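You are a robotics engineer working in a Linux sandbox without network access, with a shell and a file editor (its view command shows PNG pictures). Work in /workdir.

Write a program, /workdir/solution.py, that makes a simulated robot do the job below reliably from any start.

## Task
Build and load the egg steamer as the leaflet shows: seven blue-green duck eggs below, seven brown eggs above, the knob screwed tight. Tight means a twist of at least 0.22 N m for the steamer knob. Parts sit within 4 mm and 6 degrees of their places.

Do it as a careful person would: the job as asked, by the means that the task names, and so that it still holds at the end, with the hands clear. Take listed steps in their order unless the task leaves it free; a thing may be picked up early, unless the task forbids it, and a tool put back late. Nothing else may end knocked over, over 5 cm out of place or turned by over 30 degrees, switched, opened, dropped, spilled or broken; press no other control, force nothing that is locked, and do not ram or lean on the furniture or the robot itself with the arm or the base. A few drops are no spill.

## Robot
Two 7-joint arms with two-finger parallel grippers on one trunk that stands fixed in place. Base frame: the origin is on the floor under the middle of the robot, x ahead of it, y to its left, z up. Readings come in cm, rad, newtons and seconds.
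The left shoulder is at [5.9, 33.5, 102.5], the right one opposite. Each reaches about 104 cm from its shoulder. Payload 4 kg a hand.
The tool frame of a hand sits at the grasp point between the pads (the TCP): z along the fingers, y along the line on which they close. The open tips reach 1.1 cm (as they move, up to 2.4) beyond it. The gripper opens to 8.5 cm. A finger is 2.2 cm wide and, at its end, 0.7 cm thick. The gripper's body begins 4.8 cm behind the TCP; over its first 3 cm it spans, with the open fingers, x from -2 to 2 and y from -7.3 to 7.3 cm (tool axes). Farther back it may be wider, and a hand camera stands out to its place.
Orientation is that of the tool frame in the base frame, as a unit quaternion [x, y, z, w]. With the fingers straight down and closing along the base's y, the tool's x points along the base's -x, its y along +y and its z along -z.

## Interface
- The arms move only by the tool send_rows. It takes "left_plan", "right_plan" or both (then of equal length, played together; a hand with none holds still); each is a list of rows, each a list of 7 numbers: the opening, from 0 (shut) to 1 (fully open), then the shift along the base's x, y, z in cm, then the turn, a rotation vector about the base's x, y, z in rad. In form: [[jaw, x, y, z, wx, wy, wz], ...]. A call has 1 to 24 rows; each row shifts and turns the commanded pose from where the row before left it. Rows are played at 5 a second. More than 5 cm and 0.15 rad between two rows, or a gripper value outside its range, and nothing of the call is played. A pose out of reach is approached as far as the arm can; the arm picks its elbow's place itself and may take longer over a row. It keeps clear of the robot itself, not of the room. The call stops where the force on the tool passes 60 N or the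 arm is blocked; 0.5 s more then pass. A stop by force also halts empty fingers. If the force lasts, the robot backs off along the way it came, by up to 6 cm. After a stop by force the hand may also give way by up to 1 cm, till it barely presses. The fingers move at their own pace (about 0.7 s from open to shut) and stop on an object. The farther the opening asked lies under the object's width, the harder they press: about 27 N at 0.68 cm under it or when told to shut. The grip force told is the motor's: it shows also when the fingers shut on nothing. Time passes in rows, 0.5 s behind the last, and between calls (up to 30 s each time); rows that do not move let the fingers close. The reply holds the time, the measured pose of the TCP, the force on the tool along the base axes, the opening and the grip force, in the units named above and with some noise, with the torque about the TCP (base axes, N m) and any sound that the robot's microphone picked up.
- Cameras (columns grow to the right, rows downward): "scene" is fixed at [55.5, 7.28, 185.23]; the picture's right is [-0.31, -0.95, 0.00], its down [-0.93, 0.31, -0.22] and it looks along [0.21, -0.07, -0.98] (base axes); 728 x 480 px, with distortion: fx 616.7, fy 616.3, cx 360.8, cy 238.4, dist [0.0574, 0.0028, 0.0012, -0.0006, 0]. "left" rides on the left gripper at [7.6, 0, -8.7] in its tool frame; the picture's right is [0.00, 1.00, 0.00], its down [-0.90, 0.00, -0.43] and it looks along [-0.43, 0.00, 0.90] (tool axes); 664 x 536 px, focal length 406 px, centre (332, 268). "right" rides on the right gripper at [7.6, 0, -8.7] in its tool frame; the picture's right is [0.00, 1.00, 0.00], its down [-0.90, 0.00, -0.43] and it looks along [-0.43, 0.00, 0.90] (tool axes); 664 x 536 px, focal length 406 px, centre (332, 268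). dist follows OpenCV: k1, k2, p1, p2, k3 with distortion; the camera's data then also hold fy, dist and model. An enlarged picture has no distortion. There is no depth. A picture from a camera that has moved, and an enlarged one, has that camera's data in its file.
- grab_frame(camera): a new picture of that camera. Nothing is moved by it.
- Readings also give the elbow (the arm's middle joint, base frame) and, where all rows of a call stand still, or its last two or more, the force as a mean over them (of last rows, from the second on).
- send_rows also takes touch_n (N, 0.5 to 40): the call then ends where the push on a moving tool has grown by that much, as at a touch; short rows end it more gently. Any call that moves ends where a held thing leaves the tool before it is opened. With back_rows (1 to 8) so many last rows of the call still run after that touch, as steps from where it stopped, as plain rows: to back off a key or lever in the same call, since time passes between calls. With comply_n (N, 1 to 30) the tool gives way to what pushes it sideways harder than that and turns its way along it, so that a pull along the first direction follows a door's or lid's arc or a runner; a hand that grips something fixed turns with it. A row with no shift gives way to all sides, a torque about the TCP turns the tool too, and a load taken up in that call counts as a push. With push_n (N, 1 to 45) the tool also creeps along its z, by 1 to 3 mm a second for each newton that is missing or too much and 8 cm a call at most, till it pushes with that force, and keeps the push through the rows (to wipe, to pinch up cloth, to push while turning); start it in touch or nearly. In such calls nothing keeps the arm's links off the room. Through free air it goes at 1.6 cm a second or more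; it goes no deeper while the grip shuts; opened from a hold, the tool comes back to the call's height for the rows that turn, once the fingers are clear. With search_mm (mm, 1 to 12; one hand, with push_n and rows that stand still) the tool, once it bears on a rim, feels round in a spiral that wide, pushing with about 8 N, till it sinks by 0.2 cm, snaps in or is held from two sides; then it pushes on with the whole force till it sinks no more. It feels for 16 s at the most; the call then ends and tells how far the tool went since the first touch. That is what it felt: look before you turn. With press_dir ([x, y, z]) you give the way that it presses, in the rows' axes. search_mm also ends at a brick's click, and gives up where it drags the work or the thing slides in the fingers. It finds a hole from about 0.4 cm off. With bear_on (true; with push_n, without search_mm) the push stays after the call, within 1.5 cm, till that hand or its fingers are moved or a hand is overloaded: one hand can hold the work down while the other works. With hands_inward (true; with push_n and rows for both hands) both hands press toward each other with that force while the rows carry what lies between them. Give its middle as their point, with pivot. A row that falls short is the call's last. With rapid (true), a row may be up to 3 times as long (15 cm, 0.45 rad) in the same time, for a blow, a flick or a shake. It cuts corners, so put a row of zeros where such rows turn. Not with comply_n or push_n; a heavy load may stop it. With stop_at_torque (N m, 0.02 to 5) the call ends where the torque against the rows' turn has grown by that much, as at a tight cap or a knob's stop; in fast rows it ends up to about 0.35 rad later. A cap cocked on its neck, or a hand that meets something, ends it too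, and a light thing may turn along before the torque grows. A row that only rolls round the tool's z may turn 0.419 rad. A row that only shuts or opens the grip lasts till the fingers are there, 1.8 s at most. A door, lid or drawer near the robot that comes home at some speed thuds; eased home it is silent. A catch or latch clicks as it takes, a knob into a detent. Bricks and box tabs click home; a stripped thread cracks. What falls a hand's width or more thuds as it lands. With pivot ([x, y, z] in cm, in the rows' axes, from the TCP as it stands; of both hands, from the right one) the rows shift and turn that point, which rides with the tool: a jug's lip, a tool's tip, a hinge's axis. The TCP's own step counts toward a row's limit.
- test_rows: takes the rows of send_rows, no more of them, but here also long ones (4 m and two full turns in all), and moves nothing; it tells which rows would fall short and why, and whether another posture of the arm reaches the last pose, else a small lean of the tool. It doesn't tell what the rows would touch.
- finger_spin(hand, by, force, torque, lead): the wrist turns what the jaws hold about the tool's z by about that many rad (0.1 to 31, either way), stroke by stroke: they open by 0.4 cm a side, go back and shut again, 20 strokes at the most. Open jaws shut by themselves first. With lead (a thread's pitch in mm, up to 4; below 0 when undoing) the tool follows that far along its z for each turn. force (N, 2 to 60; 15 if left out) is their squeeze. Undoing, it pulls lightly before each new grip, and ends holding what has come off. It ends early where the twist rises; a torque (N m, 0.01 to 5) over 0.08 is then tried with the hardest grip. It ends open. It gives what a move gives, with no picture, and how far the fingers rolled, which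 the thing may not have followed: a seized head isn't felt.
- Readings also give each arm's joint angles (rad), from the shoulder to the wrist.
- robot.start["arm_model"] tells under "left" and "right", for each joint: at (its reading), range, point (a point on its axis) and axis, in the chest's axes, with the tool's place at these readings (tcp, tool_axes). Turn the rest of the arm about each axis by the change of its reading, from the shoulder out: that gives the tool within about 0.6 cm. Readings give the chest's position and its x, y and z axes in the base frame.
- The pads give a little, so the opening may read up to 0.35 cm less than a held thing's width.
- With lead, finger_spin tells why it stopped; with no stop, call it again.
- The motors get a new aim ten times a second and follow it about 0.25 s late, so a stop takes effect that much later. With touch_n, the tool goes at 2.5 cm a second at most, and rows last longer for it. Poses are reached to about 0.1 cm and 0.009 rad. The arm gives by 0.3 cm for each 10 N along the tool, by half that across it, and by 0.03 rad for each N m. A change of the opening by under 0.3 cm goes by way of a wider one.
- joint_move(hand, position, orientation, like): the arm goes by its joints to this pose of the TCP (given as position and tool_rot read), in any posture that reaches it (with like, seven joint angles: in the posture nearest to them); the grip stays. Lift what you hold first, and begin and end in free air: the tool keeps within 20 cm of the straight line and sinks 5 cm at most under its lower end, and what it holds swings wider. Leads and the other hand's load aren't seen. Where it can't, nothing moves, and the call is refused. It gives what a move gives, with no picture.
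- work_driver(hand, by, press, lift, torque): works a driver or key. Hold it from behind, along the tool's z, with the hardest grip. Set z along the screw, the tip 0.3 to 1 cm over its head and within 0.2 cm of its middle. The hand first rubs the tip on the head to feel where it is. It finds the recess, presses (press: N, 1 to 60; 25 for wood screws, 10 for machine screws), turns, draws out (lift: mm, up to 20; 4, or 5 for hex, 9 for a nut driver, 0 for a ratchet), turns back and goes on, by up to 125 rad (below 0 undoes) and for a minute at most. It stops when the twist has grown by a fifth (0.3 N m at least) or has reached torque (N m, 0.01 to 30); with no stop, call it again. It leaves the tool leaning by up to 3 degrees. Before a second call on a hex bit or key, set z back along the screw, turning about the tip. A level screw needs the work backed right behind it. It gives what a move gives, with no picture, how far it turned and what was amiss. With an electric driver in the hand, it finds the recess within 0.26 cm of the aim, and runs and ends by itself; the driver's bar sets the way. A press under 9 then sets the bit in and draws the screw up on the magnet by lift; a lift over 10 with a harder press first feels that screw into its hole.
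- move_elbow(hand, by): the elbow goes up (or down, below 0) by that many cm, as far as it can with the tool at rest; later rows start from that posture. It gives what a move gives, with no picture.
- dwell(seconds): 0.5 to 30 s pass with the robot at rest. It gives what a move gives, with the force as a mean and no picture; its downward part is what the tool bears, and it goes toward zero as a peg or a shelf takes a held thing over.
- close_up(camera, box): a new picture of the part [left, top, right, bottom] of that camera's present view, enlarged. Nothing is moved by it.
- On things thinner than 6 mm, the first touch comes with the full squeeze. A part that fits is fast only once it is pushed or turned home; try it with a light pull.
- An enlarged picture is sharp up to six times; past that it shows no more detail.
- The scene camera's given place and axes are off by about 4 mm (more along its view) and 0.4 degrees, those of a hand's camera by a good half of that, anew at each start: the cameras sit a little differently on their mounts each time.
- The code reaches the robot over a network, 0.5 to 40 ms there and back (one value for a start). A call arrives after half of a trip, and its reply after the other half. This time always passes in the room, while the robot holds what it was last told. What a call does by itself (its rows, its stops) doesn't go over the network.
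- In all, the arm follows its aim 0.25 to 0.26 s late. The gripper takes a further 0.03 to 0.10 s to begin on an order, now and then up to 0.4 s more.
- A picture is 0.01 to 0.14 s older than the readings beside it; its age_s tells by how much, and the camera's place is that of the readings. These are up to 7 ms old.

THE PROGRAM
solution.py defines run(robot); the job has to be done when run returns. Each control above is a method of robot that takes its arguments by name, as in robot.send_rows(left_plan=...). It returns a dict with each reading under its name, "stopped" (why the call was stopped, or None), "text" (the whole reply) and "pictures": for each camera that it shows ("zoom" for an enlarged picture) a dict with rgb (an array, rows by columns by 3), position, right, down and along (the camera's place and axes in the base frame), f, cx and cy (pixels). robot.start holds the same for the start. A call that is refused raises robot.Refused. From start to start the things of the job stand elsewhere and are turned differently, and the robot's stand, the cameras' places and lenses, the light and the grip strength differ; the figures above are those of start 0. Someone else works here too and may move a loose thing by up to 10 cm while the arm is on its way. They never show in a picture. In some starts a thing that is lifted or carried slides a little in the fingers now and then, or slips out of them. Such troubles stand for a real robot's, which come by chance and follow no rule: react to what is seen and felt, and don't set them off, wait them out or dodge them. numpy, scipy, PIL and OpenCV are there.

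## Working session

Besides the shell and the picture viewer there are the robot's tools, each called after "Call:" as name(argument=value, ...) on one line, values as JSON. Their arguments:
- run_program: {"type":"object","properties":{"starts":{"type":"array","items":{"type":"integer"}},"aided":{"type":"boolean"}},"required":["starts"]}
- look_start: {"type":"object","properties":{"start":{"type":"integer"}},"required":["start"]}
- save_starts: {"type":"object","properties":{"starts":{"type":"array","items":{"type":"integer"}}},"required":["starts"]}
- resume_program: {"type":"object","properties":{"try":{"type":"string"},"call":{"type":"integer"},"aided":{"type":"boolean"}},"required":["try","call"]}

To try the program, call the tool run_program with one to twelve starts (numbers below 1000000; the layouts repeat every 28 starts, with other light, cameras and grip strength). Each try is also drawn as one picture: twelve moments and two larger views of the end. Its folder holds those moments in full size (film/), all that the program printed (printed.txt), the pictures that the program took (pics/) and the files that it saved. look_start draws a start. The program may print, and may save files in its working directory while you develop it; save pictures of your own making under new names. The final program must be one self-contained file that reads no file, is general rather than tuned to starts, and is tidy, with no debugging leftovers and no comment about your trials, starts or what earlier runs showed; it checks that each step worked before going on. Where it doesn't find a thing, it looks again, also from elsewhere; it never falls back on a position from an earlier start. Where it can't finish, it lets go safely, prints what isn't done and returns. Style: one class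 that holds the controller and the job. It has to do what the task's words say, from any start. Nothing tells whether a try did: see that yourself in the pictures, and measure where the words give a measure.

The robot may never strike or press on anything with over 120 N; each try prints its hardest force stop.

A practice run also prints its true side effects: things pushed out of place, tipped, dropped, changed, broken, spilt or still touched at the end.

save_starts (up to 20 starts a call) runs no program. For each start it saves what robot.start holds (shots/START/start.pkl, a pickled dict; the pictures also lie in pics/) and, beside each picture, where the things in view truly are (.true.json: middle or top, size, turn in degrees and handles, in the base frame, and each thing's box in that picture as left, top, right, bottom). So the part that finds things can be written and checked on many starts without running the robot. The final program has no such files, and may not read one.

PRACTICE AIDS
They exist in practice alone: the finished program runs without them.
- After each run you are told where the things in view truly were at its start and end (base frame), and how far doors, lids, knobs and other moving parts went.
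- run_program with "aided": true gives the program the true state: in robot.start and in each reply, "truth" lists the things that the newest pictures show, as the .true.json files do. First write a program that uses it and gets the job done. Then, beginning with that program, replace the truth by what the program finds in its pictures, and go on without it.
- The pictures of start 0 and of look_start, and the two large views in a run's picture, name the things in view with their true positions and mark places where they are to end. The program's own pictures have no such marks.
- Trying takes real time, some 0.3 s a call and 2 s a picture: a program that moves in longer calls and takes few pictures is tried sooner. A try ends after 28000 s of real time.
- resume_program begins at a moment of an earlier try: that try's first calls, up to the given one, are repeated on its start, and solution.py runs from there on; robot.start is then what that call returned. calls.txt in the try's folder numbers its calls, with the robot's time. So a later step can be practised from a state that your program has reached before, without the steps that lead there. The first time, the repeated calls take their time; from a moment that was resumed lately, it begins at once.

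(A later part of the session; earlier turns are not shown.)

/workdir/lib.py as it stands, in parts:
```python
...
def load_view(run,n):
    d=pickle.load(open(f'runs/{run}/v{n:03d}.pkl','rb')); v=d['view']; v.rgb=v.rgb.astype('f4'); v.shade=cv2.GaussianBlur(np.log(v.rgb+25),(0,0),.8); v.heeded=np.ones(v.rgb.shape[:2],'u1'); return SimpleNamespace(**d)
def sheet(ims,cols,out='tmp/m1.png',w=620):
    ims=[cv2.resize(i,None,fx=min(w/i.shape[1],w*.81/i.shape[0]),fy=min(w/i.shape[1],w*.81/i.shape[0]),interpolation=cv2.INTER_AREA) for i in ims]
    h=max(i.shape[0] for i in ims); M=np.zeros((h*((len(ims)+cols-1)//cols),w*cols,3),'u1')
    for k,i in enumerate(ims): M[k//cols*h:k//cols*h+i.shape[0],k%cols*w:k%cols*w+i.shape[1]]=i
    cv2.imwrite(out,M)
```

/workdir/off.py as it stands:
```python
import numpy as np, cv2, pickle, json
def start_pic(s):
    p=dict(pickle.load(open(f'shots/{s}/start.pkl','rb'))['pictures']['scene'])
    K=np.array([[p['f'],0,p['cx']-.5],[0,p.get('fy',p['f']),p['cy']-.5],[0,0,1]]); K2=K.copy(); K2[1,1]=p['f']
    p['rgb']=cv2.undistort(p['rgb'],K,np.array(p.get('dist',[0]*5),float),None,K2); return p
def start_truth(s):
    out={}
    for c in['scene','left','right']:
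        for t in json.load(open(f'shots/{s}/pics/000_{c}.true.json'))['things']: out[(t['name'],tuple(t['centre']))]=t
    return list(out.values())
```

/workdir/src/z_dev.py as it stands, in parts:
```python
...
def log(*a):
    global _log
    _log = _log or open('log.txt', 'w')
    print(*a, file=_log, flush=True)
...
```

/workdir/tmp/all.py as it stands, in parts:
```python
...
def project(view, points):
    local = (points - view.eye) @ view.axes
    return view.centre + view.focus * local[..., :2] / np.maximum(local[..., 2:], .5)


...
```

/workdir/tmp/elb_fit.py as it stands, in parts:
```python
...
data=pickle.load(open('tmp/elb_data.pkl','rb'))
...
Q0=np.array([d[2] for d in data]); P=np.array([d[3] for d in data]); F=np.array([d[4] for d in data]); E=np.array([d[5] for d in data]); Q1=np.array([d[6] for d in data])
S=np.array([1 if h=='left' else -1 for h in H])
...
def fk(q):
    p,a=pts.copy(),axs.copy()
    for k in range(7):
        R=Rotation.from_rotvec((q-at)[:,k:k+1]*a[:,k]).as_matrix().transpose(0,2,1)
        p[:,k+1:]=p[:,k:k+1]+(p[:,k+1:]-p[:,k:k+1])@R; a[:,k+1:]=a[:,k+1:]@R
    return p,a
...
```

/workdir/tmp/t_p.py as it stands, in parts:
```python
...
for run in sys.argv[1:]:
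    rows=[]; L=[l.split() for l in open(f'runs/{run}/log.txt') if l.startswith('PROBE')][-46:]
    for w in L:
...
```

```bash
cd /workdir && cat > tmp/t_elb7.py <<'EOF'
import sys; sys.path.insert(0,'tmp')
from elb_fit import *
q=Q0.copy(); T=[]
for j in range(24):
    for _ in range(3):
        p,a=fk(q); J=np.concatenate([np.cross(a[:,:7],p[:,7:]-p[:,:7])/100,a[:,:7]],2).transpose(0,2,1)
        e=np.c_[(P[:,j]-p[:,7])/100,Rotation.from_matrix(F[:,j]@a[:,7:]).as_rotvec()]
        q=q+(J.transpose(0,2,1)@np.linalg.inv(J@J.transpose(0,2,1)+.05**2*np.eye(6))@e[...,None])[...,0]
    T.append(q)
T=np.array(T); e=fk(q)[0][:,3]; d=np.linalg.norm(e-E,axis=1)
best=np.array([np.where(I==i)[0][d[I==i].argmin()] for i in np.unique(I)])
o=S*(E[:,1]-e[:,1])
room=np.minimum(T-rng[:,0],rng[:,1]-T).min(0)
m=room.min(1)
for lo,hi in ((-9,0),(0,.1),(.1,.2),(.2,.3),(.3,.4),(.4,.6),(.6,9)):
    k=best[(m[best]>lo)&(m[best]<=hi)]
    if len(k): print(lo,hi,len(k),'outward err',np.percentile(o[k],[50,75,90,97,100]).round(1),'joint',np.bincount(room[k].argmin(1),minlength=7))
for k in [k for k in best if m[k]>.15 and o[k]>4][:25]: print(H[k][0],data[k][7],P[k,-1].round(),Q0[k],'real',Q1[k],'pred',q[k].round(1),round(o[k]),room[k].round(1),np.abs(T[:,k,5]).min().round(2))
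EOF
./py tmp/t_elb7.py | sed 's/  */ /g; s/\. / /g; s/\.\]/]/g'
```

```text
-9 0 63 outward err [ 7.1 17.2 20 21.5 30 ] joint [ 0 0 0 12 2 9 40]
0 0.1 28 outward err [ 1.2 11.1 13 14.8 19.6] joint [ 0 0 0 4 1 1 22]
0.1 0.2 52 outward err [ 0.3 2.7 7.2 15.4 24.1] joint [ 0 0 0 42 5 1 4]
0.2 0.3 57 outward err [0.1 1 2.1 4.5 9.3] joint [ 0 0 0 49 0 6 2]
0.3 0.4 22 outward err [-0.2 1 2.2 2.6 3.1] joint [ 0 0 0 22 0 0 0]
0.4 0.6 97 outward err [ 0 0.4 1 3.4 18.3] joint [ 1 0 0 96 0 0 0]
0.6 9 113 outward err [-0 0.3 0.6 0.9 5.3] joint [ 0 2 0 111 0 0 0]
l (15, 0) [ 44 12 -20] [-0.9 0.2 -0.8 1.9 0.2 1.1 0.1] real [ 0.5 1.3 -1 2.2 1.8 2 -3.1] pred [-1.2 -1.4 -1.9 2.2 -1.1 0 -0.6] 19 [1.8 0.8 1.1 0.2 2 0.8 2.5] 0.04
l (0, 0) [ 58 10 -18] [-0.1 0.1 0.2 1.9 -0 1.1 0.3] real [-0.8 1.4 -1.1 1.9 -0.4 0.1 1.9] pred [-0.5 1 -0.5 1.9 -1.5 0.7 2.8] 13 [2.5 1.2 2.5 0.3 1.2 1 0.2] 0.29
l (3, 0) [ 55 49 -19] [ 1.2 1.1 1.2 1.6 -1.1 0.6 0.1] real [-1 0.8 -0.5 1.8 -0.5 0.6 1.8] pred [-0.2 0.8 0.8 1.8 -1.3 1.3 2.4] 18 [1.8 1.2 1.9 0.4 1.4 0.8 0.6] 0.38
r (10, 0) [ 38 -43 -4] [ 0.6 1.1 -0.7 2.3 2.4 1.6 -2.7] real [-1.3 0.9 -1.8 1.9 0.8 1.5 -0.7] pred [-1.3 0.7 -1.6 1.9 0.7 1.4 -0.5] 5 [1.7 1.2 1.1 0.2 0.7 0.5 0.4] 0.43
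r (0, 0) [ 66 -36 -19] [ 1 1 0.9 1 -0.6 0.9 -0.4] real [-0.6 0.9 -0.6 1.4 -0.2 0.7 1.6] pred [-0.5 0.9 -0.3 1.4 -0.6 0.8 1.8] 5 [2 1.2 2.1 0.9 2.3 1.2 1.3] 0.32
r (0, 0) [ 59 -36 -18] [ 1 1 0.9 1.1 -0.6 0.9 -0.2] real [-0.7 0.8 -0.5 1.8 -0.5 0.4 1.7] pred [-0.6 0.7 -0.3 1.8 -0.8 0.5 1.9] 5 [2.1 1.2 2.1 0.6 2.1 1.2 1.1] 0.28
l (0, 0) [ 58 48 -19] [ 1.1 1.1 1.1 1.4 -0.9 0.6 -0.1] real [-0.9 0.9 -0.5 1.5 -0.4 0.9 1.9] pred [-0.7 0.8 -0.1 1.5 -0.6 0.9 2.1] 5 [1.9 1.1 2 0.6 1.8 1.1 1 ] 0.08
l (3, 0) [38 43 -5] [ 0.7 1.1 -0.6 2 -1.3 -1.6 0.3] real [-1.3 0.9 -1.8 1.9 -2.3 -1.5 2.4] pred [-1.3 0.6 -1.5 1.9 -2.5 -1.3 2.7] 9 [1.7 1.2 1.4 0.2 0.5 0.5 0.3] 0.55
l (3, 0) [38 43 -4] [ 0.7 1 -0.6 1.9 -1.3 -1.6 0.4] real [-1.3 0.8 -1.8 1.9 -2.3 -1.5 2.5] pred [-1.3 0.6 -1.5 1.9 -2.5 -1.3 2.7] 7 [1.7 1.2 1.4 0.2 0.5 0.5 0.3] 0.57
l (3, 0) [38 43 -4] [ 0.6 1.1 -0.7 2.2 2.4 1.5 -2.6] real [-1.3 0.7 -1.7 1.9 0.7 1.4 -0.6] pred [-1.3 0.6 -1.5 1.9 0.6 1.3 -0.4] 5 [1.7 1.1 1.4 0.2 0.7 0.5 0.4] 0.46
r (0, 0) [ 45 -2 -18] [-0.1 -0.2 -0.5 1.8 0.2 1 -0.5] real [ 1 0.9 -0.4 2.1 1.7 1.4 -3 ] pred [-1.2 -1.3 -2 2.1 0.5 0.1 -2 ] 9 [1.9 0.9 1.1 0.3 2.2 1.1 1 ] 0.02
```

```bash
cd /workdir && grep -H "leant on" runs/*/log.txt | sed 's/:.*t=/ t=/; s/ F\[.* q\[/ q[/' | cut -c1-230; cat > tmp/t_wall.py <<'EOF'
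from lib import *
import re
ims=[]
for s in (112,113,114,115,116,117,118,119,120,121,178,123,125):
    run=[d for d in glob.glob(f'runs/0[23][26]_start{s}')][0][5:]
    b=re.findall(r'float64\((.*?)\)',[l for l in open(f'runs/{run}/log.txt') if l.startswith('survey')][0])
    for n,side,bd in ((1,1,float(b[0])),(2,-1,float(b[1]))):
        v=load_view(run,n).view
        im=np.clip(v.rgb,0,255).astype('u1')[...,::-1].copy()
        for y,c in ((bd-8,(0,255,255)),(bd,(0,0,255))):
            for z in (0,74):
                p=project(v,np.array([[x,side*y,z] for x in (20,120.)])).astype(int); cv2.line(im,tuple(p[0].tolist()),tuple(p[1].tolist()),c if z else tuple(k//2 for k in c),1)
        im=im[:430,:270] if side>0 else im[:430,-270:]
        cv2.putText(im,f'{s%28} {bd}',(5,20),0,.7,(255,0,255),2); ims.append(im)
M=np.vstack([np.hstack((ims+[ims[0]*0])[k:k+9]) for k in (0,9,18)]); cv2.imwrite('tmp/m1.png',cv2.resize(M,None,fx=.7,fy=.7,interpolation=cv2.INTER_AREA))
EOF
./py tmp/t_wall.py
```

```text
runs/018_start67/log.txt t=137.7 send_ l n=13 [68.53 41.24 84.53] [-16.  65.   2.] q[-1.1  1.4 -1.1  2.   3.1  0.6 -1.8]  ['the left upper arm leant on something, up to 35 N', 'hardest press of base, trunk or arm so far: 33 N', 's
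runs/018_start67/log.txt t=140.5 send_ l n=6 [66.93 38.6  85.5 ] [-18.  65.   2.] q[-1.1  1.4 -1.2  2.1  3.   0.6 -1.7]  ['the left upper arm leant on something, up to 59 N', 'hardest press of base, trunk or arm so far: 58 N', 'st
runs/018_start67/log.txt t=255.6 send_ l n=13 [68.38 40.25 84.41] [-17.  65.   1.] q[-1.1  1.4 -1.2  2.   3.   0.5 -1.7]  ['the left upper arm leant on something, up to 37 N', 'hardest press of base, trunk or arm so far: 58 N', 's
runs/018_start67/log.txt t=258.0 send_ l n=6 [66.71 38.57 85.6 ] [-20.  65.   1.] q[-1.1  1.4 -1.2  2.1  3.   0.6 -1.6]  ['the left upper arm leant on something, up to 65 N', 'hardest press of base, trunk or arm so far: 64 N', 'st
runs/018_start67/log.txt t=262.5 send_ l n=11 [38.05 42.99 97.96] [ 0. -0.  0.] q[ 0.3  0.2  0.7  2.   3.  -1.1 -2.7]  ['the left upper arm leant on something, up to 26 N', 'hardest press of base, trunk or arm so far: 64 N', 'stop
runs/018_start67/log.txt t=357.5 send_ l n=13 [68.39 40.45 84.71] [-16.  65.   1.] q[-1.1  1.4 -1.2  2.   3.   0.6 -1.7]  ['the left upper arm leant on something, up to 36 N', 'hardest press of base, trunk or arm so far: 64 N', 's
runs/018_start67/log.txt t=359.9 send_ l n=6 [66.73 38.41 85.9 ] [-19.  65.   1.] q[-1.1  1.4 -1.2  2.1  2.9  0.6 -1.6]  ['the left upper arm leant on something, up to 64 N', 'hardest press of base, trunk or arm so far: 64 N', 'st
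runs/018_start67/log.txt t=364.4 send_ l n=11 [38.11 43.06 97.9 ] [ 0. -0.  0.] q[ 0.3  0.2  0.7  1.9  3.  -1.1 -2.7]  ['the left upper arm leant on something, up to 20 N', 'hardest press of base, trunk or arm so far: 64 N', 'stop
runs/018_start67/log.txt t=457.0 send_ l n=13 [68.35 41.87 84.59] [-17.  65.   1.] q[-1.1  1.4 -1.1  2.   3.1  0.5 -1.7]  ['the left upper arm leant on something, up to 44 N', 'hardest press of base, trunk or arm so far: 64 N', 's
runs/018_start67/log.txt t=457.7 send_ l n=1 [68.39 41.76 84.54] [-17.  65.   1.] q[-1.1  1.4 -1.2  2.   3.   0.5 -1.7]  ['the left upper arm leant on something, up to 14 N', 'hardest press of base, trunk or arm so far: 64 N', 'st
runs/018_start67/log.txt t=459.2 send_ l n=6 [67.4 40.2 85.5] [-20.  65.   3.] q[-1.1  1.4 -1.2  2.1  3.   0.6 -1.7]  ['the left upper arm leant on something, up to 65 N', 'hardest press of base, trunk or arm so far: 64 N', 'stops
runs/018_start67/log.txt t=464.4 send_ l n=11 [38.08 42.86 97.89] [ 0. -0.  0.] q[ 0.3  0.2  0.7  2.   3.  -1.1 -2.7]  ['the left upper arm leant on something, up to 39 N', 'hardest press of base, trunk or arm so far: 64 N', 'stop
runs/032_start175/log.txt t=379.1 send_ l n=14 [55.39 16.46 85.64] [-63.  61.   1.] q[-0.9  1.3 -1.1  2.1 -0.3 -0.   1.8] e[ 30.  65. 115.]  ['the left upper arm leant on something, up to 57 N', 'hardest press of base, trunk or ar
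runs/032_start175/log.txt t=599.3 send_ l n=14 [55.   17.12 84.92] [-62.  59.   1.] q[-0.9  1.3 -1.1  2.1 -0.3 -0.1  1.8] e[ 30.  65. 116.]  ['the left upper arm leant on something, up to 67 N', 'hardest press of base, trunk or ar
runs/032_start178/log.txt t=691.1 send_ l n=14 [38.2  42.17 98.94] [-2.  1.  2.] q[-1.2  1.  -2.   1.9 -2.2 -1.7  2.3] e[ 19.  66. 126.]  ['the left upper arm leant on something, up to 95 N', 'hardest press of base, trunk or arm s
runs/032_start178/log.txt t=695.5 move_ l n=0 [38.19 42.2  98.87] [-2.  1.  1.] q[-1.3  0.4 -1.3  1.9 -2.7 -1.1  3. ] e[  9.  47. 142.] {'hand': 'left', 'by': 25} ['left hand out of reach, approached as far as the arm can: row 1',
runs/032_start178/log.txt t=1120.5 send_ l n=12 [47.72 25.99 90.49] [-50.  48.   2.] q[ 1.9 -0.9  1.8  2.4 -1.4 -0.2  2.5] e[ 17.  64. 128.]  ['the left upper arm leant on something, up to 119 N', 'hardest press of base, trunk or 
```

View /workdir/tmp/m1.png

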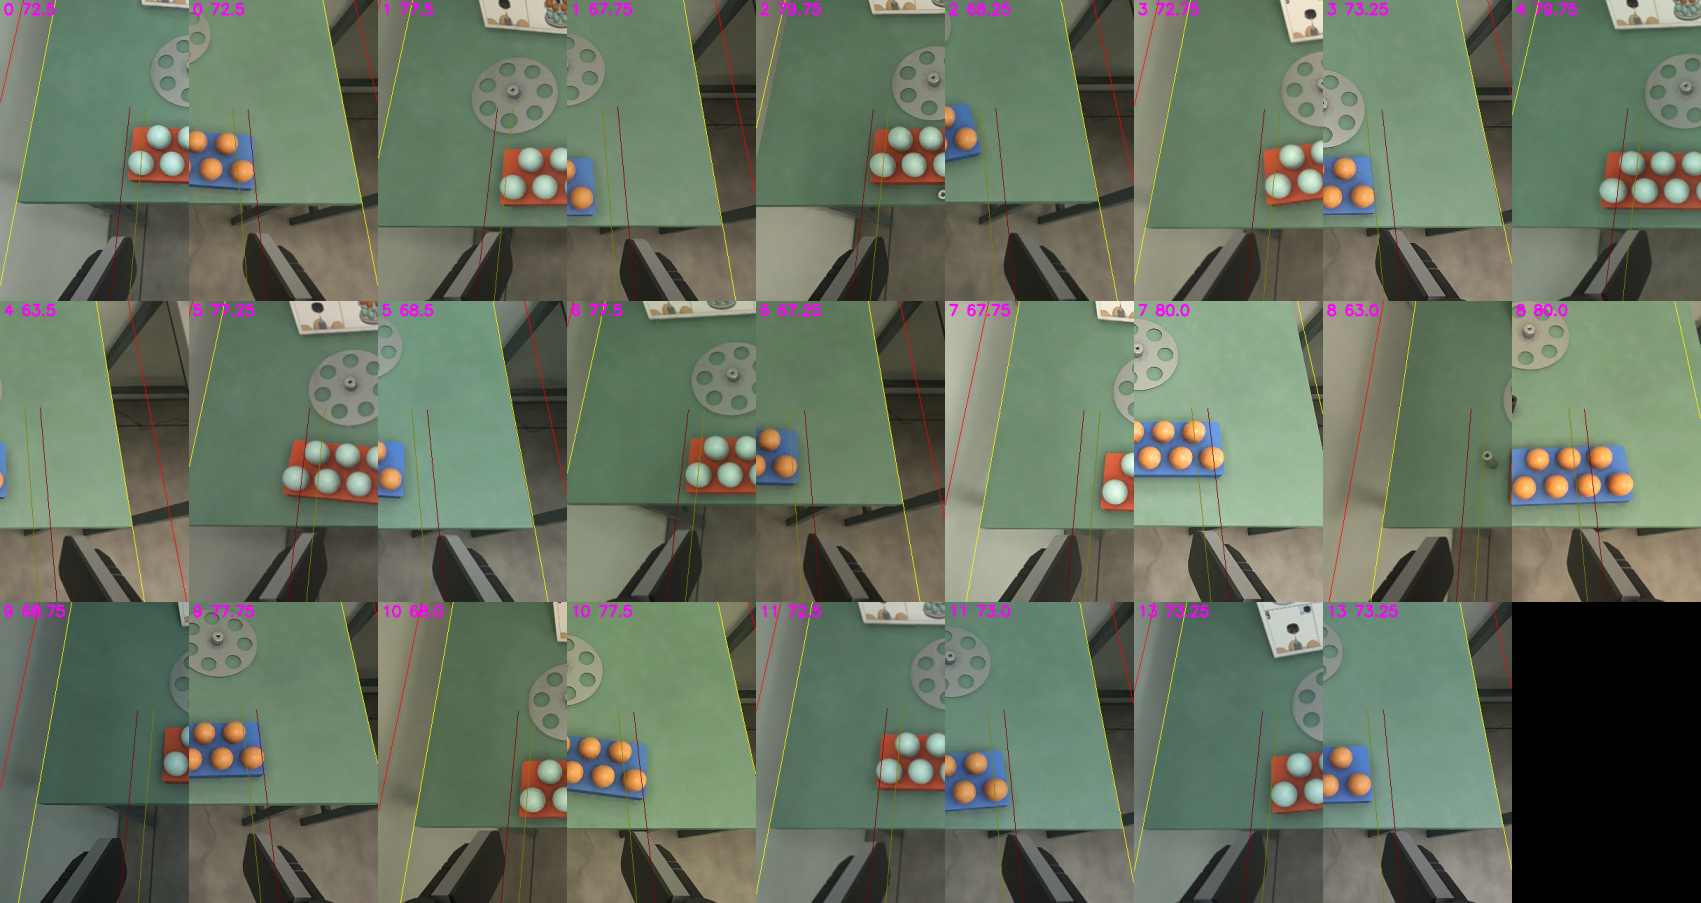

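```bash
cd /workdir && cat > tmp/t_elb8.py <<'EOF'
import sys; sys.path.insert(0,'tmp')
from elb_fit import *
q=Q0.copy(); T=[q]; EL=[fk(q)[1-1][:,3]]
for j in range(24):
    for _ in range(3):
        p,a=fk(q); J=np.concatenate([np.cross(a[:,:7],p[:,7:]-p[:,:7])/100,a[:,:7]],2).transpose(0,2,1)
        e=np.c_[(P[:,j]-p[:,7])/100,Rotation.from_matrix(F[:,j]@a[:,7:]).as_rotvec()]
        q=q+(J.transpose(0,2,1)@np.linalg.inv(J@J.transpose(0,2,1)+.05**2*np.eye(6))@e[...,None])[...,0]
    T.append(q); EL.append(fk(q)[0][:,3])
T=np.array(T); EL=np.array(EL); e=EL[-1]; d=np.linalg.norm(e-E,axis=1)
best=np.array([np.where(I==i)[0][d[I==i].argmin()] for i in np.unique(I)])
best=best[S[best]*E[best,1]>45]
o=S*(E[:,1]-e[:,1]); dq=np.abs(np.diff(T,axis=0)).max(2)
def rep(name,doubt):
    r=(o-doubt)[best]; print(name,'resid',np.percentile(r,[50,90,97,99,100]).round(1),'n>4:',(r>4).sum(),'doubt',np.percentile(doubt[best],[25,50,75,90]).round(1))
rep('none',0*o)
for m in (.3,.45,.6):
    cr=(np.abs(T[1:,:,4:])>rng[4:,1]-m).any(2)
    for c in (2,3,4): rep(f'count m{m} c{c}',c*cr.sum(0))
for c in (2,3,4): rep(f'wrist travel c{c}',c*np.abs(np.diff(T[:,:,4:],axis=0)).max(2).sum(0))
for c in (1.5,2.5): rep(f'both c{c}',c*np.abs(np.diff(T[:,:,4:],axis=0)).max(2).sum(0)+3*(np.abs(T[1:,:,4:])>rng[4:,1]-.45).any(2).sum(0))
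EOF
./py tmp/t_elb8.py
```

```text
none resid [ 0.4 13.  20.  21.9 30. ] n>4: 61 doubt [0. 0. 0. 0.]
count m0.3 c2 resid [-0.2  3.4  7.4  9.8 18.3] n>4: 21 doubt [ 0.  0. 12. 20.]
count m0.3 c3 resid [-0.3  2.2  4.6  7.3 18.3] n>4: 9 doubt [ 0.  0. 18. 30.]
count m0.3 c4 resid [-0.4  2.   4.6  7.3 18.3] n>4: 9 doubt [ 0.  0. 24. 40.]
count m0.45 c2 resid [-0.4  2.4  5.3  7.3 18.3] n>4: 14 doubt [ 0.  0. 18. 20.]
count m0.45 c3 resid [-0.6  1.   3.3  5.2 18.3] n>4: 5 doubt [ 0.  0. 27. 30.]
count m0.45 c4 resid [-0.6  1.   3.3  5.2 18.3] n>4: 5 doubt [ 0.  0. 36. 40.]
count m0.6 c2 resid [-0.4  2.   4.5  6.8 18.3] n>4: 12 doubt [ 0.  0. 20. 30.]
count m0.6 c3 resid [-0.9  0.8  3.3  5.2 18.3] n>4: 5 doubt [ 0.  0. 30. 45.]
count m0.6 c4 resid [-0.9  0.8  3.3  5.2 18.3] n>4: 5 doubt [ 0.  0. 40. 60.]
wrist travel c2 resid [-2.7  6.9 14.5 17.7 22.8] n>4: 37 doubt [3.1 4.2 5.6 6.1]
wrist travel c3 resid [-4.3  4.4 11.6 14.9 19.3] n>4: 25 doubt [4.6 6.3 8.4 9.2]
wrist travel c4 resid [-6.1  1.5  8.8 12.1 18.4] n>4: 21 doubt [ 6.1  8.4 11.2 12.2]
both c1.5 resid [-3.8 -1.1  0.4  1.9 14.7] n>4: 1 doubt [ 2.4  3.4 31.1 35.2]
both c2.5 resid [-6.2 -2.2 -1.3 -0.2 12.4] n>4: 1 doubt [ 4.1  5.7 33.9 38.4]
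```

```bash
cd /workdir && ls && wc -l src/*.py && cat mk && cat src/a_geometry.py
```

```text
al
e1.py
e2.py
e3.py
e4.py
e5.py
ed.py
lg
lib.py
lib0.py
meas.py
mech.py
mk
mont.py
off.py
pics
py
res
runs
shots
solution.py
src
src_022
start0
sv
t1.py
tmp
tr
vis0.py
vis1.py
  367 src/a_geometry.py
  271 src/b_vision.py
  149 src/c_survey.py
  179 src/d_motion.py
  201 src/e_looking.py
  365 src/f_job.py
  111 src/z_dev.py
 1643 total
#!/bin/bash
cd /workdir; cat src/[a-w]_*.py src/z_dev.py "$@" > solution.py; python3 -c "import solution"; date
"""Builds and loads the egg steamer with two arms.

Lengths are in cm and angles in degrees, unless a name says otherwise. A pose is a pair
(position, rotation matrix). A thing has a middle and a frame whose z is its axis.
"""
from contextlib import suppress
from functools import reduce
from itertools import product
from types import SimpleNamespace

import cv2
import numpy as np
from scipy.spatial.transform import Rotation

STEPS = ('short spacer', 'plate', *['duck egg'] * 7, 'long spacer', 'plate', *['hen egg'] * 7,
         'sleeve', 'knob', 'tightening')
SIDES = {'left': 1, 'right': -1}
UP = np.array([0., 0., 1.])
UPRIGHT = np.eye(3)

# Radius and height of the round things; half length, half width and height of the flat ones.
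ROUND = {'foot': (10.25, 1.4), 'rod': (.39, 18.25), 'plate': (9.81, 2.),
         'short spacer': (.94, 2.2), 'long spacer': (.94, 5.5), 'sleeve': (1.08, 4.45),
         'knob': (1.77, 2.3), 'duck egg': (2.34, 6.), 'hen egg': (2.17, 5.6),
         'unknown': (2., 6.3)}
FLAT = {'red tray': (12.6, 6., 2.4), 'blue tray': (12.6, 6., 2.4), 'board': (10.5, 2.5, .8)}
TUBES = ('short spacer', 'long spacer', 'sleeve')
SMALL_PARTS = (*TUBES, 'knob')
TABLE_HEIGHT = 74.
FOOT_FLOOR = .8
PLATE_THICKNESS, HUB_RADIUS, HOLE_RADIUS, HOLE_CIRCLE, HOLE_ANGLE = .25, 1.29, 1.88, 6.8, 360 / 7
HOLE_PLAY = 2.5
THREAD_PITCH = .125
# N m: the most that a freely running knob resists with, and what counts as tight.
RUNNING_TORQUE, TIGHT_TORQUE = .13, .22
# Height of an egg's middle over the table when it is in its tray, and over a plate that bears it.
EGG_IN_TRAY = {'duck egg': 3.83, 'hen egg': 3.45}
EGG_IN_PLATE = {'duck egg': 1.49, 'hen egg': 1.08}
EGG_WAIST = .35

# Colours as log(green / red) and log(green / blue): the table's, and the others' less the table's.
TABLE_COLOUR = (.2, .2)
COLOURS = {'table': (0, 0), 'grey': (-.2, -.12), 'duck egg': (-.07, -.1), 'brown': (-.58, .32),
           'red tray': (-.88, .07), 'blue tray': (.03, -.52)}
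EGG_COLOUR = {'duck egg': 'duck egg', 'hen egg': 'brown'}
SPECK_HEIGHT = TABLE_HEIGHT + 2
MAP_STEP = .25
MAP = np.stack(np.meshgrid(np.arange(42, 116, MAP_STEP), np.arange(-70, 70, MAP_STEP),
                           indexing='ij'), -1)

# How freely a fit may shift a thing along x, y, z (cm) and turn it about them (rad).
RESTING = np.array([1, 1, .005, .001, .001, .2])
ROCKING = np.array([1, 1, .03, .04, .04, .2])
TUMBLED = np.array([1, 1, .7, .2, .2, .2])
IN_HAND = np.array([.15, .15, .25, .03, .03, .03])
MOUNTING = np.array([.4, .4, .4, .008, .008, .008])

WRIST_BACK, UPPER_ARM, FOREARM = 31., 42.1, 31.4
ELBOW_RADIUS = 6.
# How far the arms may reach out over the table's sides, where a wall may stand.
OVERHANG = 8.
EASY_JOINTS = [0, .25, 0, 1.75, 0, 1, 0]
PARKED = {hand: np.array([38., 43 * side, 98]) for hand, side in SIDES.items()}
LOOKOUT = {hand: np.array([44., 20 * side, 120]) for hand, side in SIDES.items()}
LOOK_SPOTS = (62, 0), (64, 30), (64, -30), (82, 25), (82, -25), (78, 0)
OPEN = 8.5
HOVER = 6.


# For each kind: the angles between the fingers and its axis that suit it, the best first; how
# far the pads may reach past its axis; and how far under its width the jaws are told to shut.
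GRIPS = {'short spacer': ((52, 60, 68), (1.2, .8), .8), 'long spacer': ((52, 60, 42, 68), (1.2, .8), .8),
         'sleeve': ((52, 60, 42, 68, 30), (1.2, .8), .8), 'plate': ((52,), (1.4,), .8),
         'knob': ((45, 55, 32), (1.7, 1.2), 1.), 'duck egg': ((35,), (1.5, 1.25, 1.), .5),
         'hen egg': ((35,), (1.6, 1.25), .5)}


# ---------------------------------------------------------------- geometry

def unit(v):
    return v / np.maximum(np.linalg.norm(v, axis=-1, keepdims=True), 1e-9)


def turn(vector):
    return Rotation.from_rotvec(vector).as_matrix()


def turn_between(start, end):
    return Rotation.from_matrix(end @ start.T).as_rotvec()


def spin(angle):
    return turn(np.radians(angle) * UP)


def heading(angle):
    return np.array([np.cos(np.radians(angle)), np.sin(np.radians(angle)), 0.])


def bearing(v):
    return np.degrees(np.arctan2(v[1], v[0]))


def wrap(angle, period=360.):
    return (angle + period / 2) % period - period / 2


def apart(a, b):
    """Level distance between two points."""
    return np.hypot(a[0] - b[0], a[1] - b[1])


def tool_frame(azimuth, tilt, roll=0.):
    """Fingers leaning by tilt from straight down towards azimuth, with the camera on top."""
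    return Rotation.from_euler('ZYX', [azimuth, -tilt, 180 + roll], degrees=True).as_matrix()


def tool_angles(rotation):
    return Rotation.from_matrix(rotation * [1, -1, -1]).as_euler('ZYX', degrees=True) * [1, -1, 1]


def backed(pose, distance):
    return pose[0] - distance * pose[1][:, 2], pose[1]


def raised(pose, height):
    return pose[0] + height * UP, pose[1]


def swung(pose, pivot, angle):
    return pivot + spin(angle) @ (pose[0] - pivot), spin(angle) @ pose[1]


def arch(start, end, lift, pull, wound):
    """Poses from start to end on a way that bulges up by lift and towards the robot by pull.

    wound is roughly the azimuth at the start, counted on past a half turn.
    """
    first, last = tool_angles(start[1]), tool_angles(end[1])
    first[0] = wound + wrap(first[0] - wound)
    return [(start[0] + share * (end[0] - start[0]) + bulge * np.array([-pull, 0, lift]),
             tool_frame(*(first + share * (last - first))))
            for phase in np.linspace(0, np.pi, 25)[1:]
            for share, bulge in [((1 - np.cos(phase)) / 2, np.sin(phase))]]


def paced(path, step):
    """Poses along a path, at most step apart and closer together at both of its ends."""
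    legs = [(b[0] - a[0], turn_between(a[1], b[1])) for a, b in zip(path, path[1:])]
    marks = np.cumsum([0] + [max(np.linalg.norm(shift) / step, 1e-6,
                                 np.linalg.norm(rotation) / min(.14, .07 * step))
                             for shift, rotation in legs])
    pace = np.zeros(0)
    while pace.sum() < marks[-1]:
        k = np.arange(len(pace) + 1)
        pace = np.minimum(np.minimum(.5 + k / 2, .15 * 2. ** k[::-1]), 1)
    poses = []
    for place in np.interp(np.cumsum(pace) / pace.sum(), marks / marks[-1], range(len(path))):
        k = min(int(place), len(legs) - 1)
        poses.append((path[k][0] + (place - k) * legs[k][0],
                      turn((place - k) * legs[k][1]) @ path[k][1]))
    return poses


def strain(shoulder, pose):
    """Near 0 for a pose that is easy for the arm, 1 and more for one at its limits."""
    arm = backed(pose, WRIST_BACK)[0] - shoulder
    length = np.linalg.norm(arm)
    cosine = (FOREARM ** 2 + length ** 2 - UPPER_ARM ** 2) / (2 * FOREARM * length)
    forearm = turn(np.arccos(np.clip(cosine, -1, 1)) * unit(np.cross(UP, arm))) @ unit(arm)
    bend = np.degrees(np.arccos(np.clip(forearm @ pose[1][:, 2], -1, 1)))
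    twist = min(abs(tool_angles(pose[1])[0] - bearing(arm)), 190)
    return max(((length - 50) / 22.5) ** 6, (bend / 108) ** 4, (twist / 200) ** 2)


def elbow_track(model, angles, path):
    """Where the elbow will be at each pose of a path, given like the model in the chest's frame."""
    for position, rotation in path:
        for _ in range(3):
            points = np.array([*model['point'], model['tcp']], float)
            axes = np.vstack([unit(np.array(model['axis'])), model['tool_axes']])
            for k, angle in enumerate(np.subtract(angles, model['at'])):
                swing = turn(angle * axes[k]).T
                points[k + 1:] = points[k] + (points[k + 1:] - points[k]) @ swing
                axes[k + 1:] = axes[k + 1:] @ swing
            slopes = np.c_[np.cross(axes[:7], points[7] - points[:7]) / 100, axes[:7]]
            error = np.r_[(position - points[7]) / 100, turn_between(axes[7:].T, rotation)]
            angles = angles + slopes @ np.linalg.solve(slopes.T @ slopes + 4e-4 * np.eye(6), error)
        yield points[3]


# ---------------------------------------------------------------- things

def make_thing(kind, middle, frame=UPRIGHT):
    size = ROUND.get(kind) or FLAT[kind]
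    return SimpleNamespace(kind=kind, middle=np.array(middle, float), frame=frame,
                           radius=size[0], height=size[-1], eggs={}, score=0.)


def changed(original, **changes):
    return SimpleNamespace(**{**vars(original), **changes})


def moved(thing, x):
    return changed(thing, middle=thing.middle + x[:3], frame=turn(x[3:]) @ thing.frame)


def along(thing, height):
    """The point of a thing's axis at that height over its middle."""
    return thing.middle + height * thing.frame[:, 2]


def bottom(thing):
    return along(thing, -thing.height / 2)[2]


def top(thing):
    return along(thing, thing.height / 2)[2]


def flipped(thing):
    return changed(thing, frame=thing.frame * [1, -1, -1])


def is_lying(thing):
    return abs(thing.frame[2, 2]) < .7


def resting(kind, point, lean=0., towards=0., floor=0.):
    """A round thing that stands, leans or lies on the table, or on a floor that high over it."""
    radius, height = ROUND[kind]
    frame = spin(towards) @ turn([0, np.radians(lean), 0])
    rise = height / 2 * abs(frame[2, 2]) + radius * abs(frame[2, 0])
    return make_thing(kind, (*point[:2], TABLE_HEIGHT + floor + rise), frame)


def hole(plate, index):
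    return (along(plate, PLATE_THICKNESS - plate.height / 2)
            + HOLE_CIRCLE * plate.frame @ heading(index * HOLE_ANGLE))


def egg_in(plate, index, kind):
    middle = hole(plate, index) + EGG_IN_PLATE[kind] * plate.frame[:, 2]
    return make_thing(kind, middle, plate.frame)


def eggs_of(plate):
    return [egg_in(plate, index, kind) for index, kind in plate.eggs.items()]


def solids(thing):
    """A thing as cylinders and boxes: (middle, half sizes, rounding of the edges)."""
    half = thing.height / 2
    if thing.kind == 'plate':
        return [(along(thing, PLATE_THICKNESS / 2 - half), (thing.radius, PLATE_THICKNESS / 2), 0),
                (thing.middle, (HUB_RADIUS, half), 0)]
    if thing.kind == 'foot':
        rim = [(thing.middle + 9.9 * heading(a), (.5, half), 0) for a in range(90, 271, 15)]
        return [(along(thing, FOOT_FLOOR / 2 - half), (thing.radius, FOOT_FLOOR / 2), 0), *rim]
    if thing.kind in FLAT:
        pegs = [(along(thing, .95) + x * thing.frame[:, 0], (.35, .55), 0)
                for x in (-7.5, -2.5, 2.5, 7.5) if thing.kind == 'board']
        return [(thing.middle, (*FLAT[thing.kind][:2], half), 0), *pegs]
    return [(thing.middle, (thing.radius, half), thing.radius if thing.kind in EGG_IN_TRAY else 0)]


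def gaps(balls, thing):
    """Distance of each ball (x, y, z, radius) from a thing."""
    result = np.inf
    for middle, sizes, rounding in solids(thing):
        local = np.abs((balls[..., :3] - middle) @ thing.frame)
        if len(sizes) == 2:
            local = np.stack([np.hypot(local[..., 0], local[..., 1]), local[..., 2]], -1)
        beyond = local - sizes + rounding
        result = np.minimum(result, np.linalg.norm(np.maximum(beyond, 0), axis=-1)
                            + np.minimum(beyond.max(-1), 0) - rounding)
    return result - balls[..., 3]


def chain(start, end, radius, count):
    return np.c_[np.linspace(start, end, count), np.full(count, radius)]


def balls_of(thing):
    """Balls (x, y, z, radius) that roughly fill a thing."""
    if thing.radius > 9:
        radius = thing.height / 2 if thing.kind in FLAT else .7
        spots = np.array([[x, y, radius - thing.height / 2]
                          for x, y in product(np.arange(-12, 12.1, 1.2), repeat=2)])
        balls = np.c_[thing.middle + spots @ thing.frame.T, np.full(len(spots), radius)]
        if thing.kind in FLAT:
            return balls[(np.abs(spots) < np.array(FLAT[thing.kind]) - [.5, .5, 0]).all(1)]
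        return balls[np.hypot(*spots.T[:2]) < thing.radius - .4]
    span = max(thing.height / 2 - thing.radius, 0)
    return chain(along(thing, -span), along(thing, span), thing.radius,
                 2 + int(2 * span / thing.radius))


def finger_tip(width):
    return np.sqrt(5.7 ** 2 - (width / 2 - .5) ** 2) - 3.3


def hand_balls(width):
    """Balls that cover the gripper, its camera and the wrist, in the tool frame."""
    y, z = width / 2, finger_tip(width)
    links = [((y + .35, z - .35), (y + .35, z - 3.4), .38, 6, (-.75, 0, .75)),
             ((y + .9, z - 1.05), (y + .9, z - 3.75), .42, 5, (-.35, .35)),
             ((1.3, -7.9), (y + .8, z - 4.3), .7, 6, (-1.3, 0, 1.3)),
             ((y + 1.7, z - 4.6), (y + 2.6, z - 5.1), .8, 2, (-.7, .7)),
             ((y + 2.6, z - 5.1), (6.3, -7.8), .9, 4, (-.6, .6)),
             ((5.2, -8.4), (4, -8.6), 1.2, 2, (0,)),
             ((0, -6.9), (2, -8.6), 2.2, 2, (0,)),
             ((.5, -9.8), (.5, -11.3), 1.9, 2, (-3.9,)),
             ((0, -15.5), (2.5, -15.5), 2.4, 2, (6,))]
    return np.vstack([chain((x, side * a[0], a[1]), (x, side * b[0], b[1]), radius, count)
                      for a, b, radius, count, xs in links for x in xs for side in (1, -1)]
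                     + [chain((0, 0, -17), (0, 0, -WRIST_BACK), 5, 5),
                        [[0, 0, -13.5, 4.3], [8.2, 0, -10, 2.1], [5.5, 0, -12, .9]]])


def at_poses(balls, poses):
    """Balls given in the tool frame, at each of the poses."""
    return np.vstack([np.c_[p + balls[:, :3] @ r.T, balls[:, 3]] for p, r in poses])


def grip_width(thing):
    return 2 * (HUB_RADIUS if thing.kind == 'plate' else thing.radius)


def gripped(thing, tilt, depth):
    """The thing in the tool frame, held with its axis at tilt to the fingers.

    The pads' leading corners reach past its axis by depth, and their lower corners stay
    above whatever it will come to rest on.
    """
    sine, cosine = np.sin(np.radians(tilt)), np.cos(np.radians(tilt))
    axis, forward = np.array([sine, 0, -cosine]), np.array([cosine, 0, sine])
    slant = np.clip(depth * (cosine ** 2 - sine ** 2) / max(2 * sine * cosine, .01), -1, .9)
    if thing.kind in EGG_IN_TRAY:
        level = thing.height / 2 + EGG_WAIST
        slant = min(slant, EGG_WAIST + EGG_IN_PLATE[thing.kind] - .3 - 2.2 * sine)
    else:
        floor = PLATE_THICKNESS + .05 if thing.kind == 'plate' else 0
        level = max(thing.height - 1.2, floor + .25 + 2.2 * sine + slant)
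    pinch = [1.1, 0, finger_tip(grip_width(thing))] - depth * forward + slant * axis
    return changed(thing, middle=pinch - (level - thing.height / 2) * axis,
                   frame=np.c_[forward, np.cross(axis, forward), axis])


def holding_pose(hold, middle, forward, axis=UP):
    """The tool's pose that brings a held thing to middle and axis, leaning towards forward."""
    own_axis = hold.frame[:, 2]
    own_forward = unit(np.cross(own_axis, [0, 1, 0]))
    forward = unit(forward - (forward @ axis) * axis)
    rotation = (np.c_[forward, np.cross(axis, forward), axis]
                @ np.c_[own_forward, np.cross(own_axis, own_forward), own_axis].T)
    return middle - rotation @ hold.middle, rotation


def in_room(hold, pose):
    return changed(hold, middle=pose[0] + pose[1] @ hold.middle, frame=pose[1] @ hold.frame)


def in_tool(thing, pose):
    return changed(thing, middle=(thing.middle - pose[0]) @ pose[1], frame=pose[1].T @ thing.frame)
```

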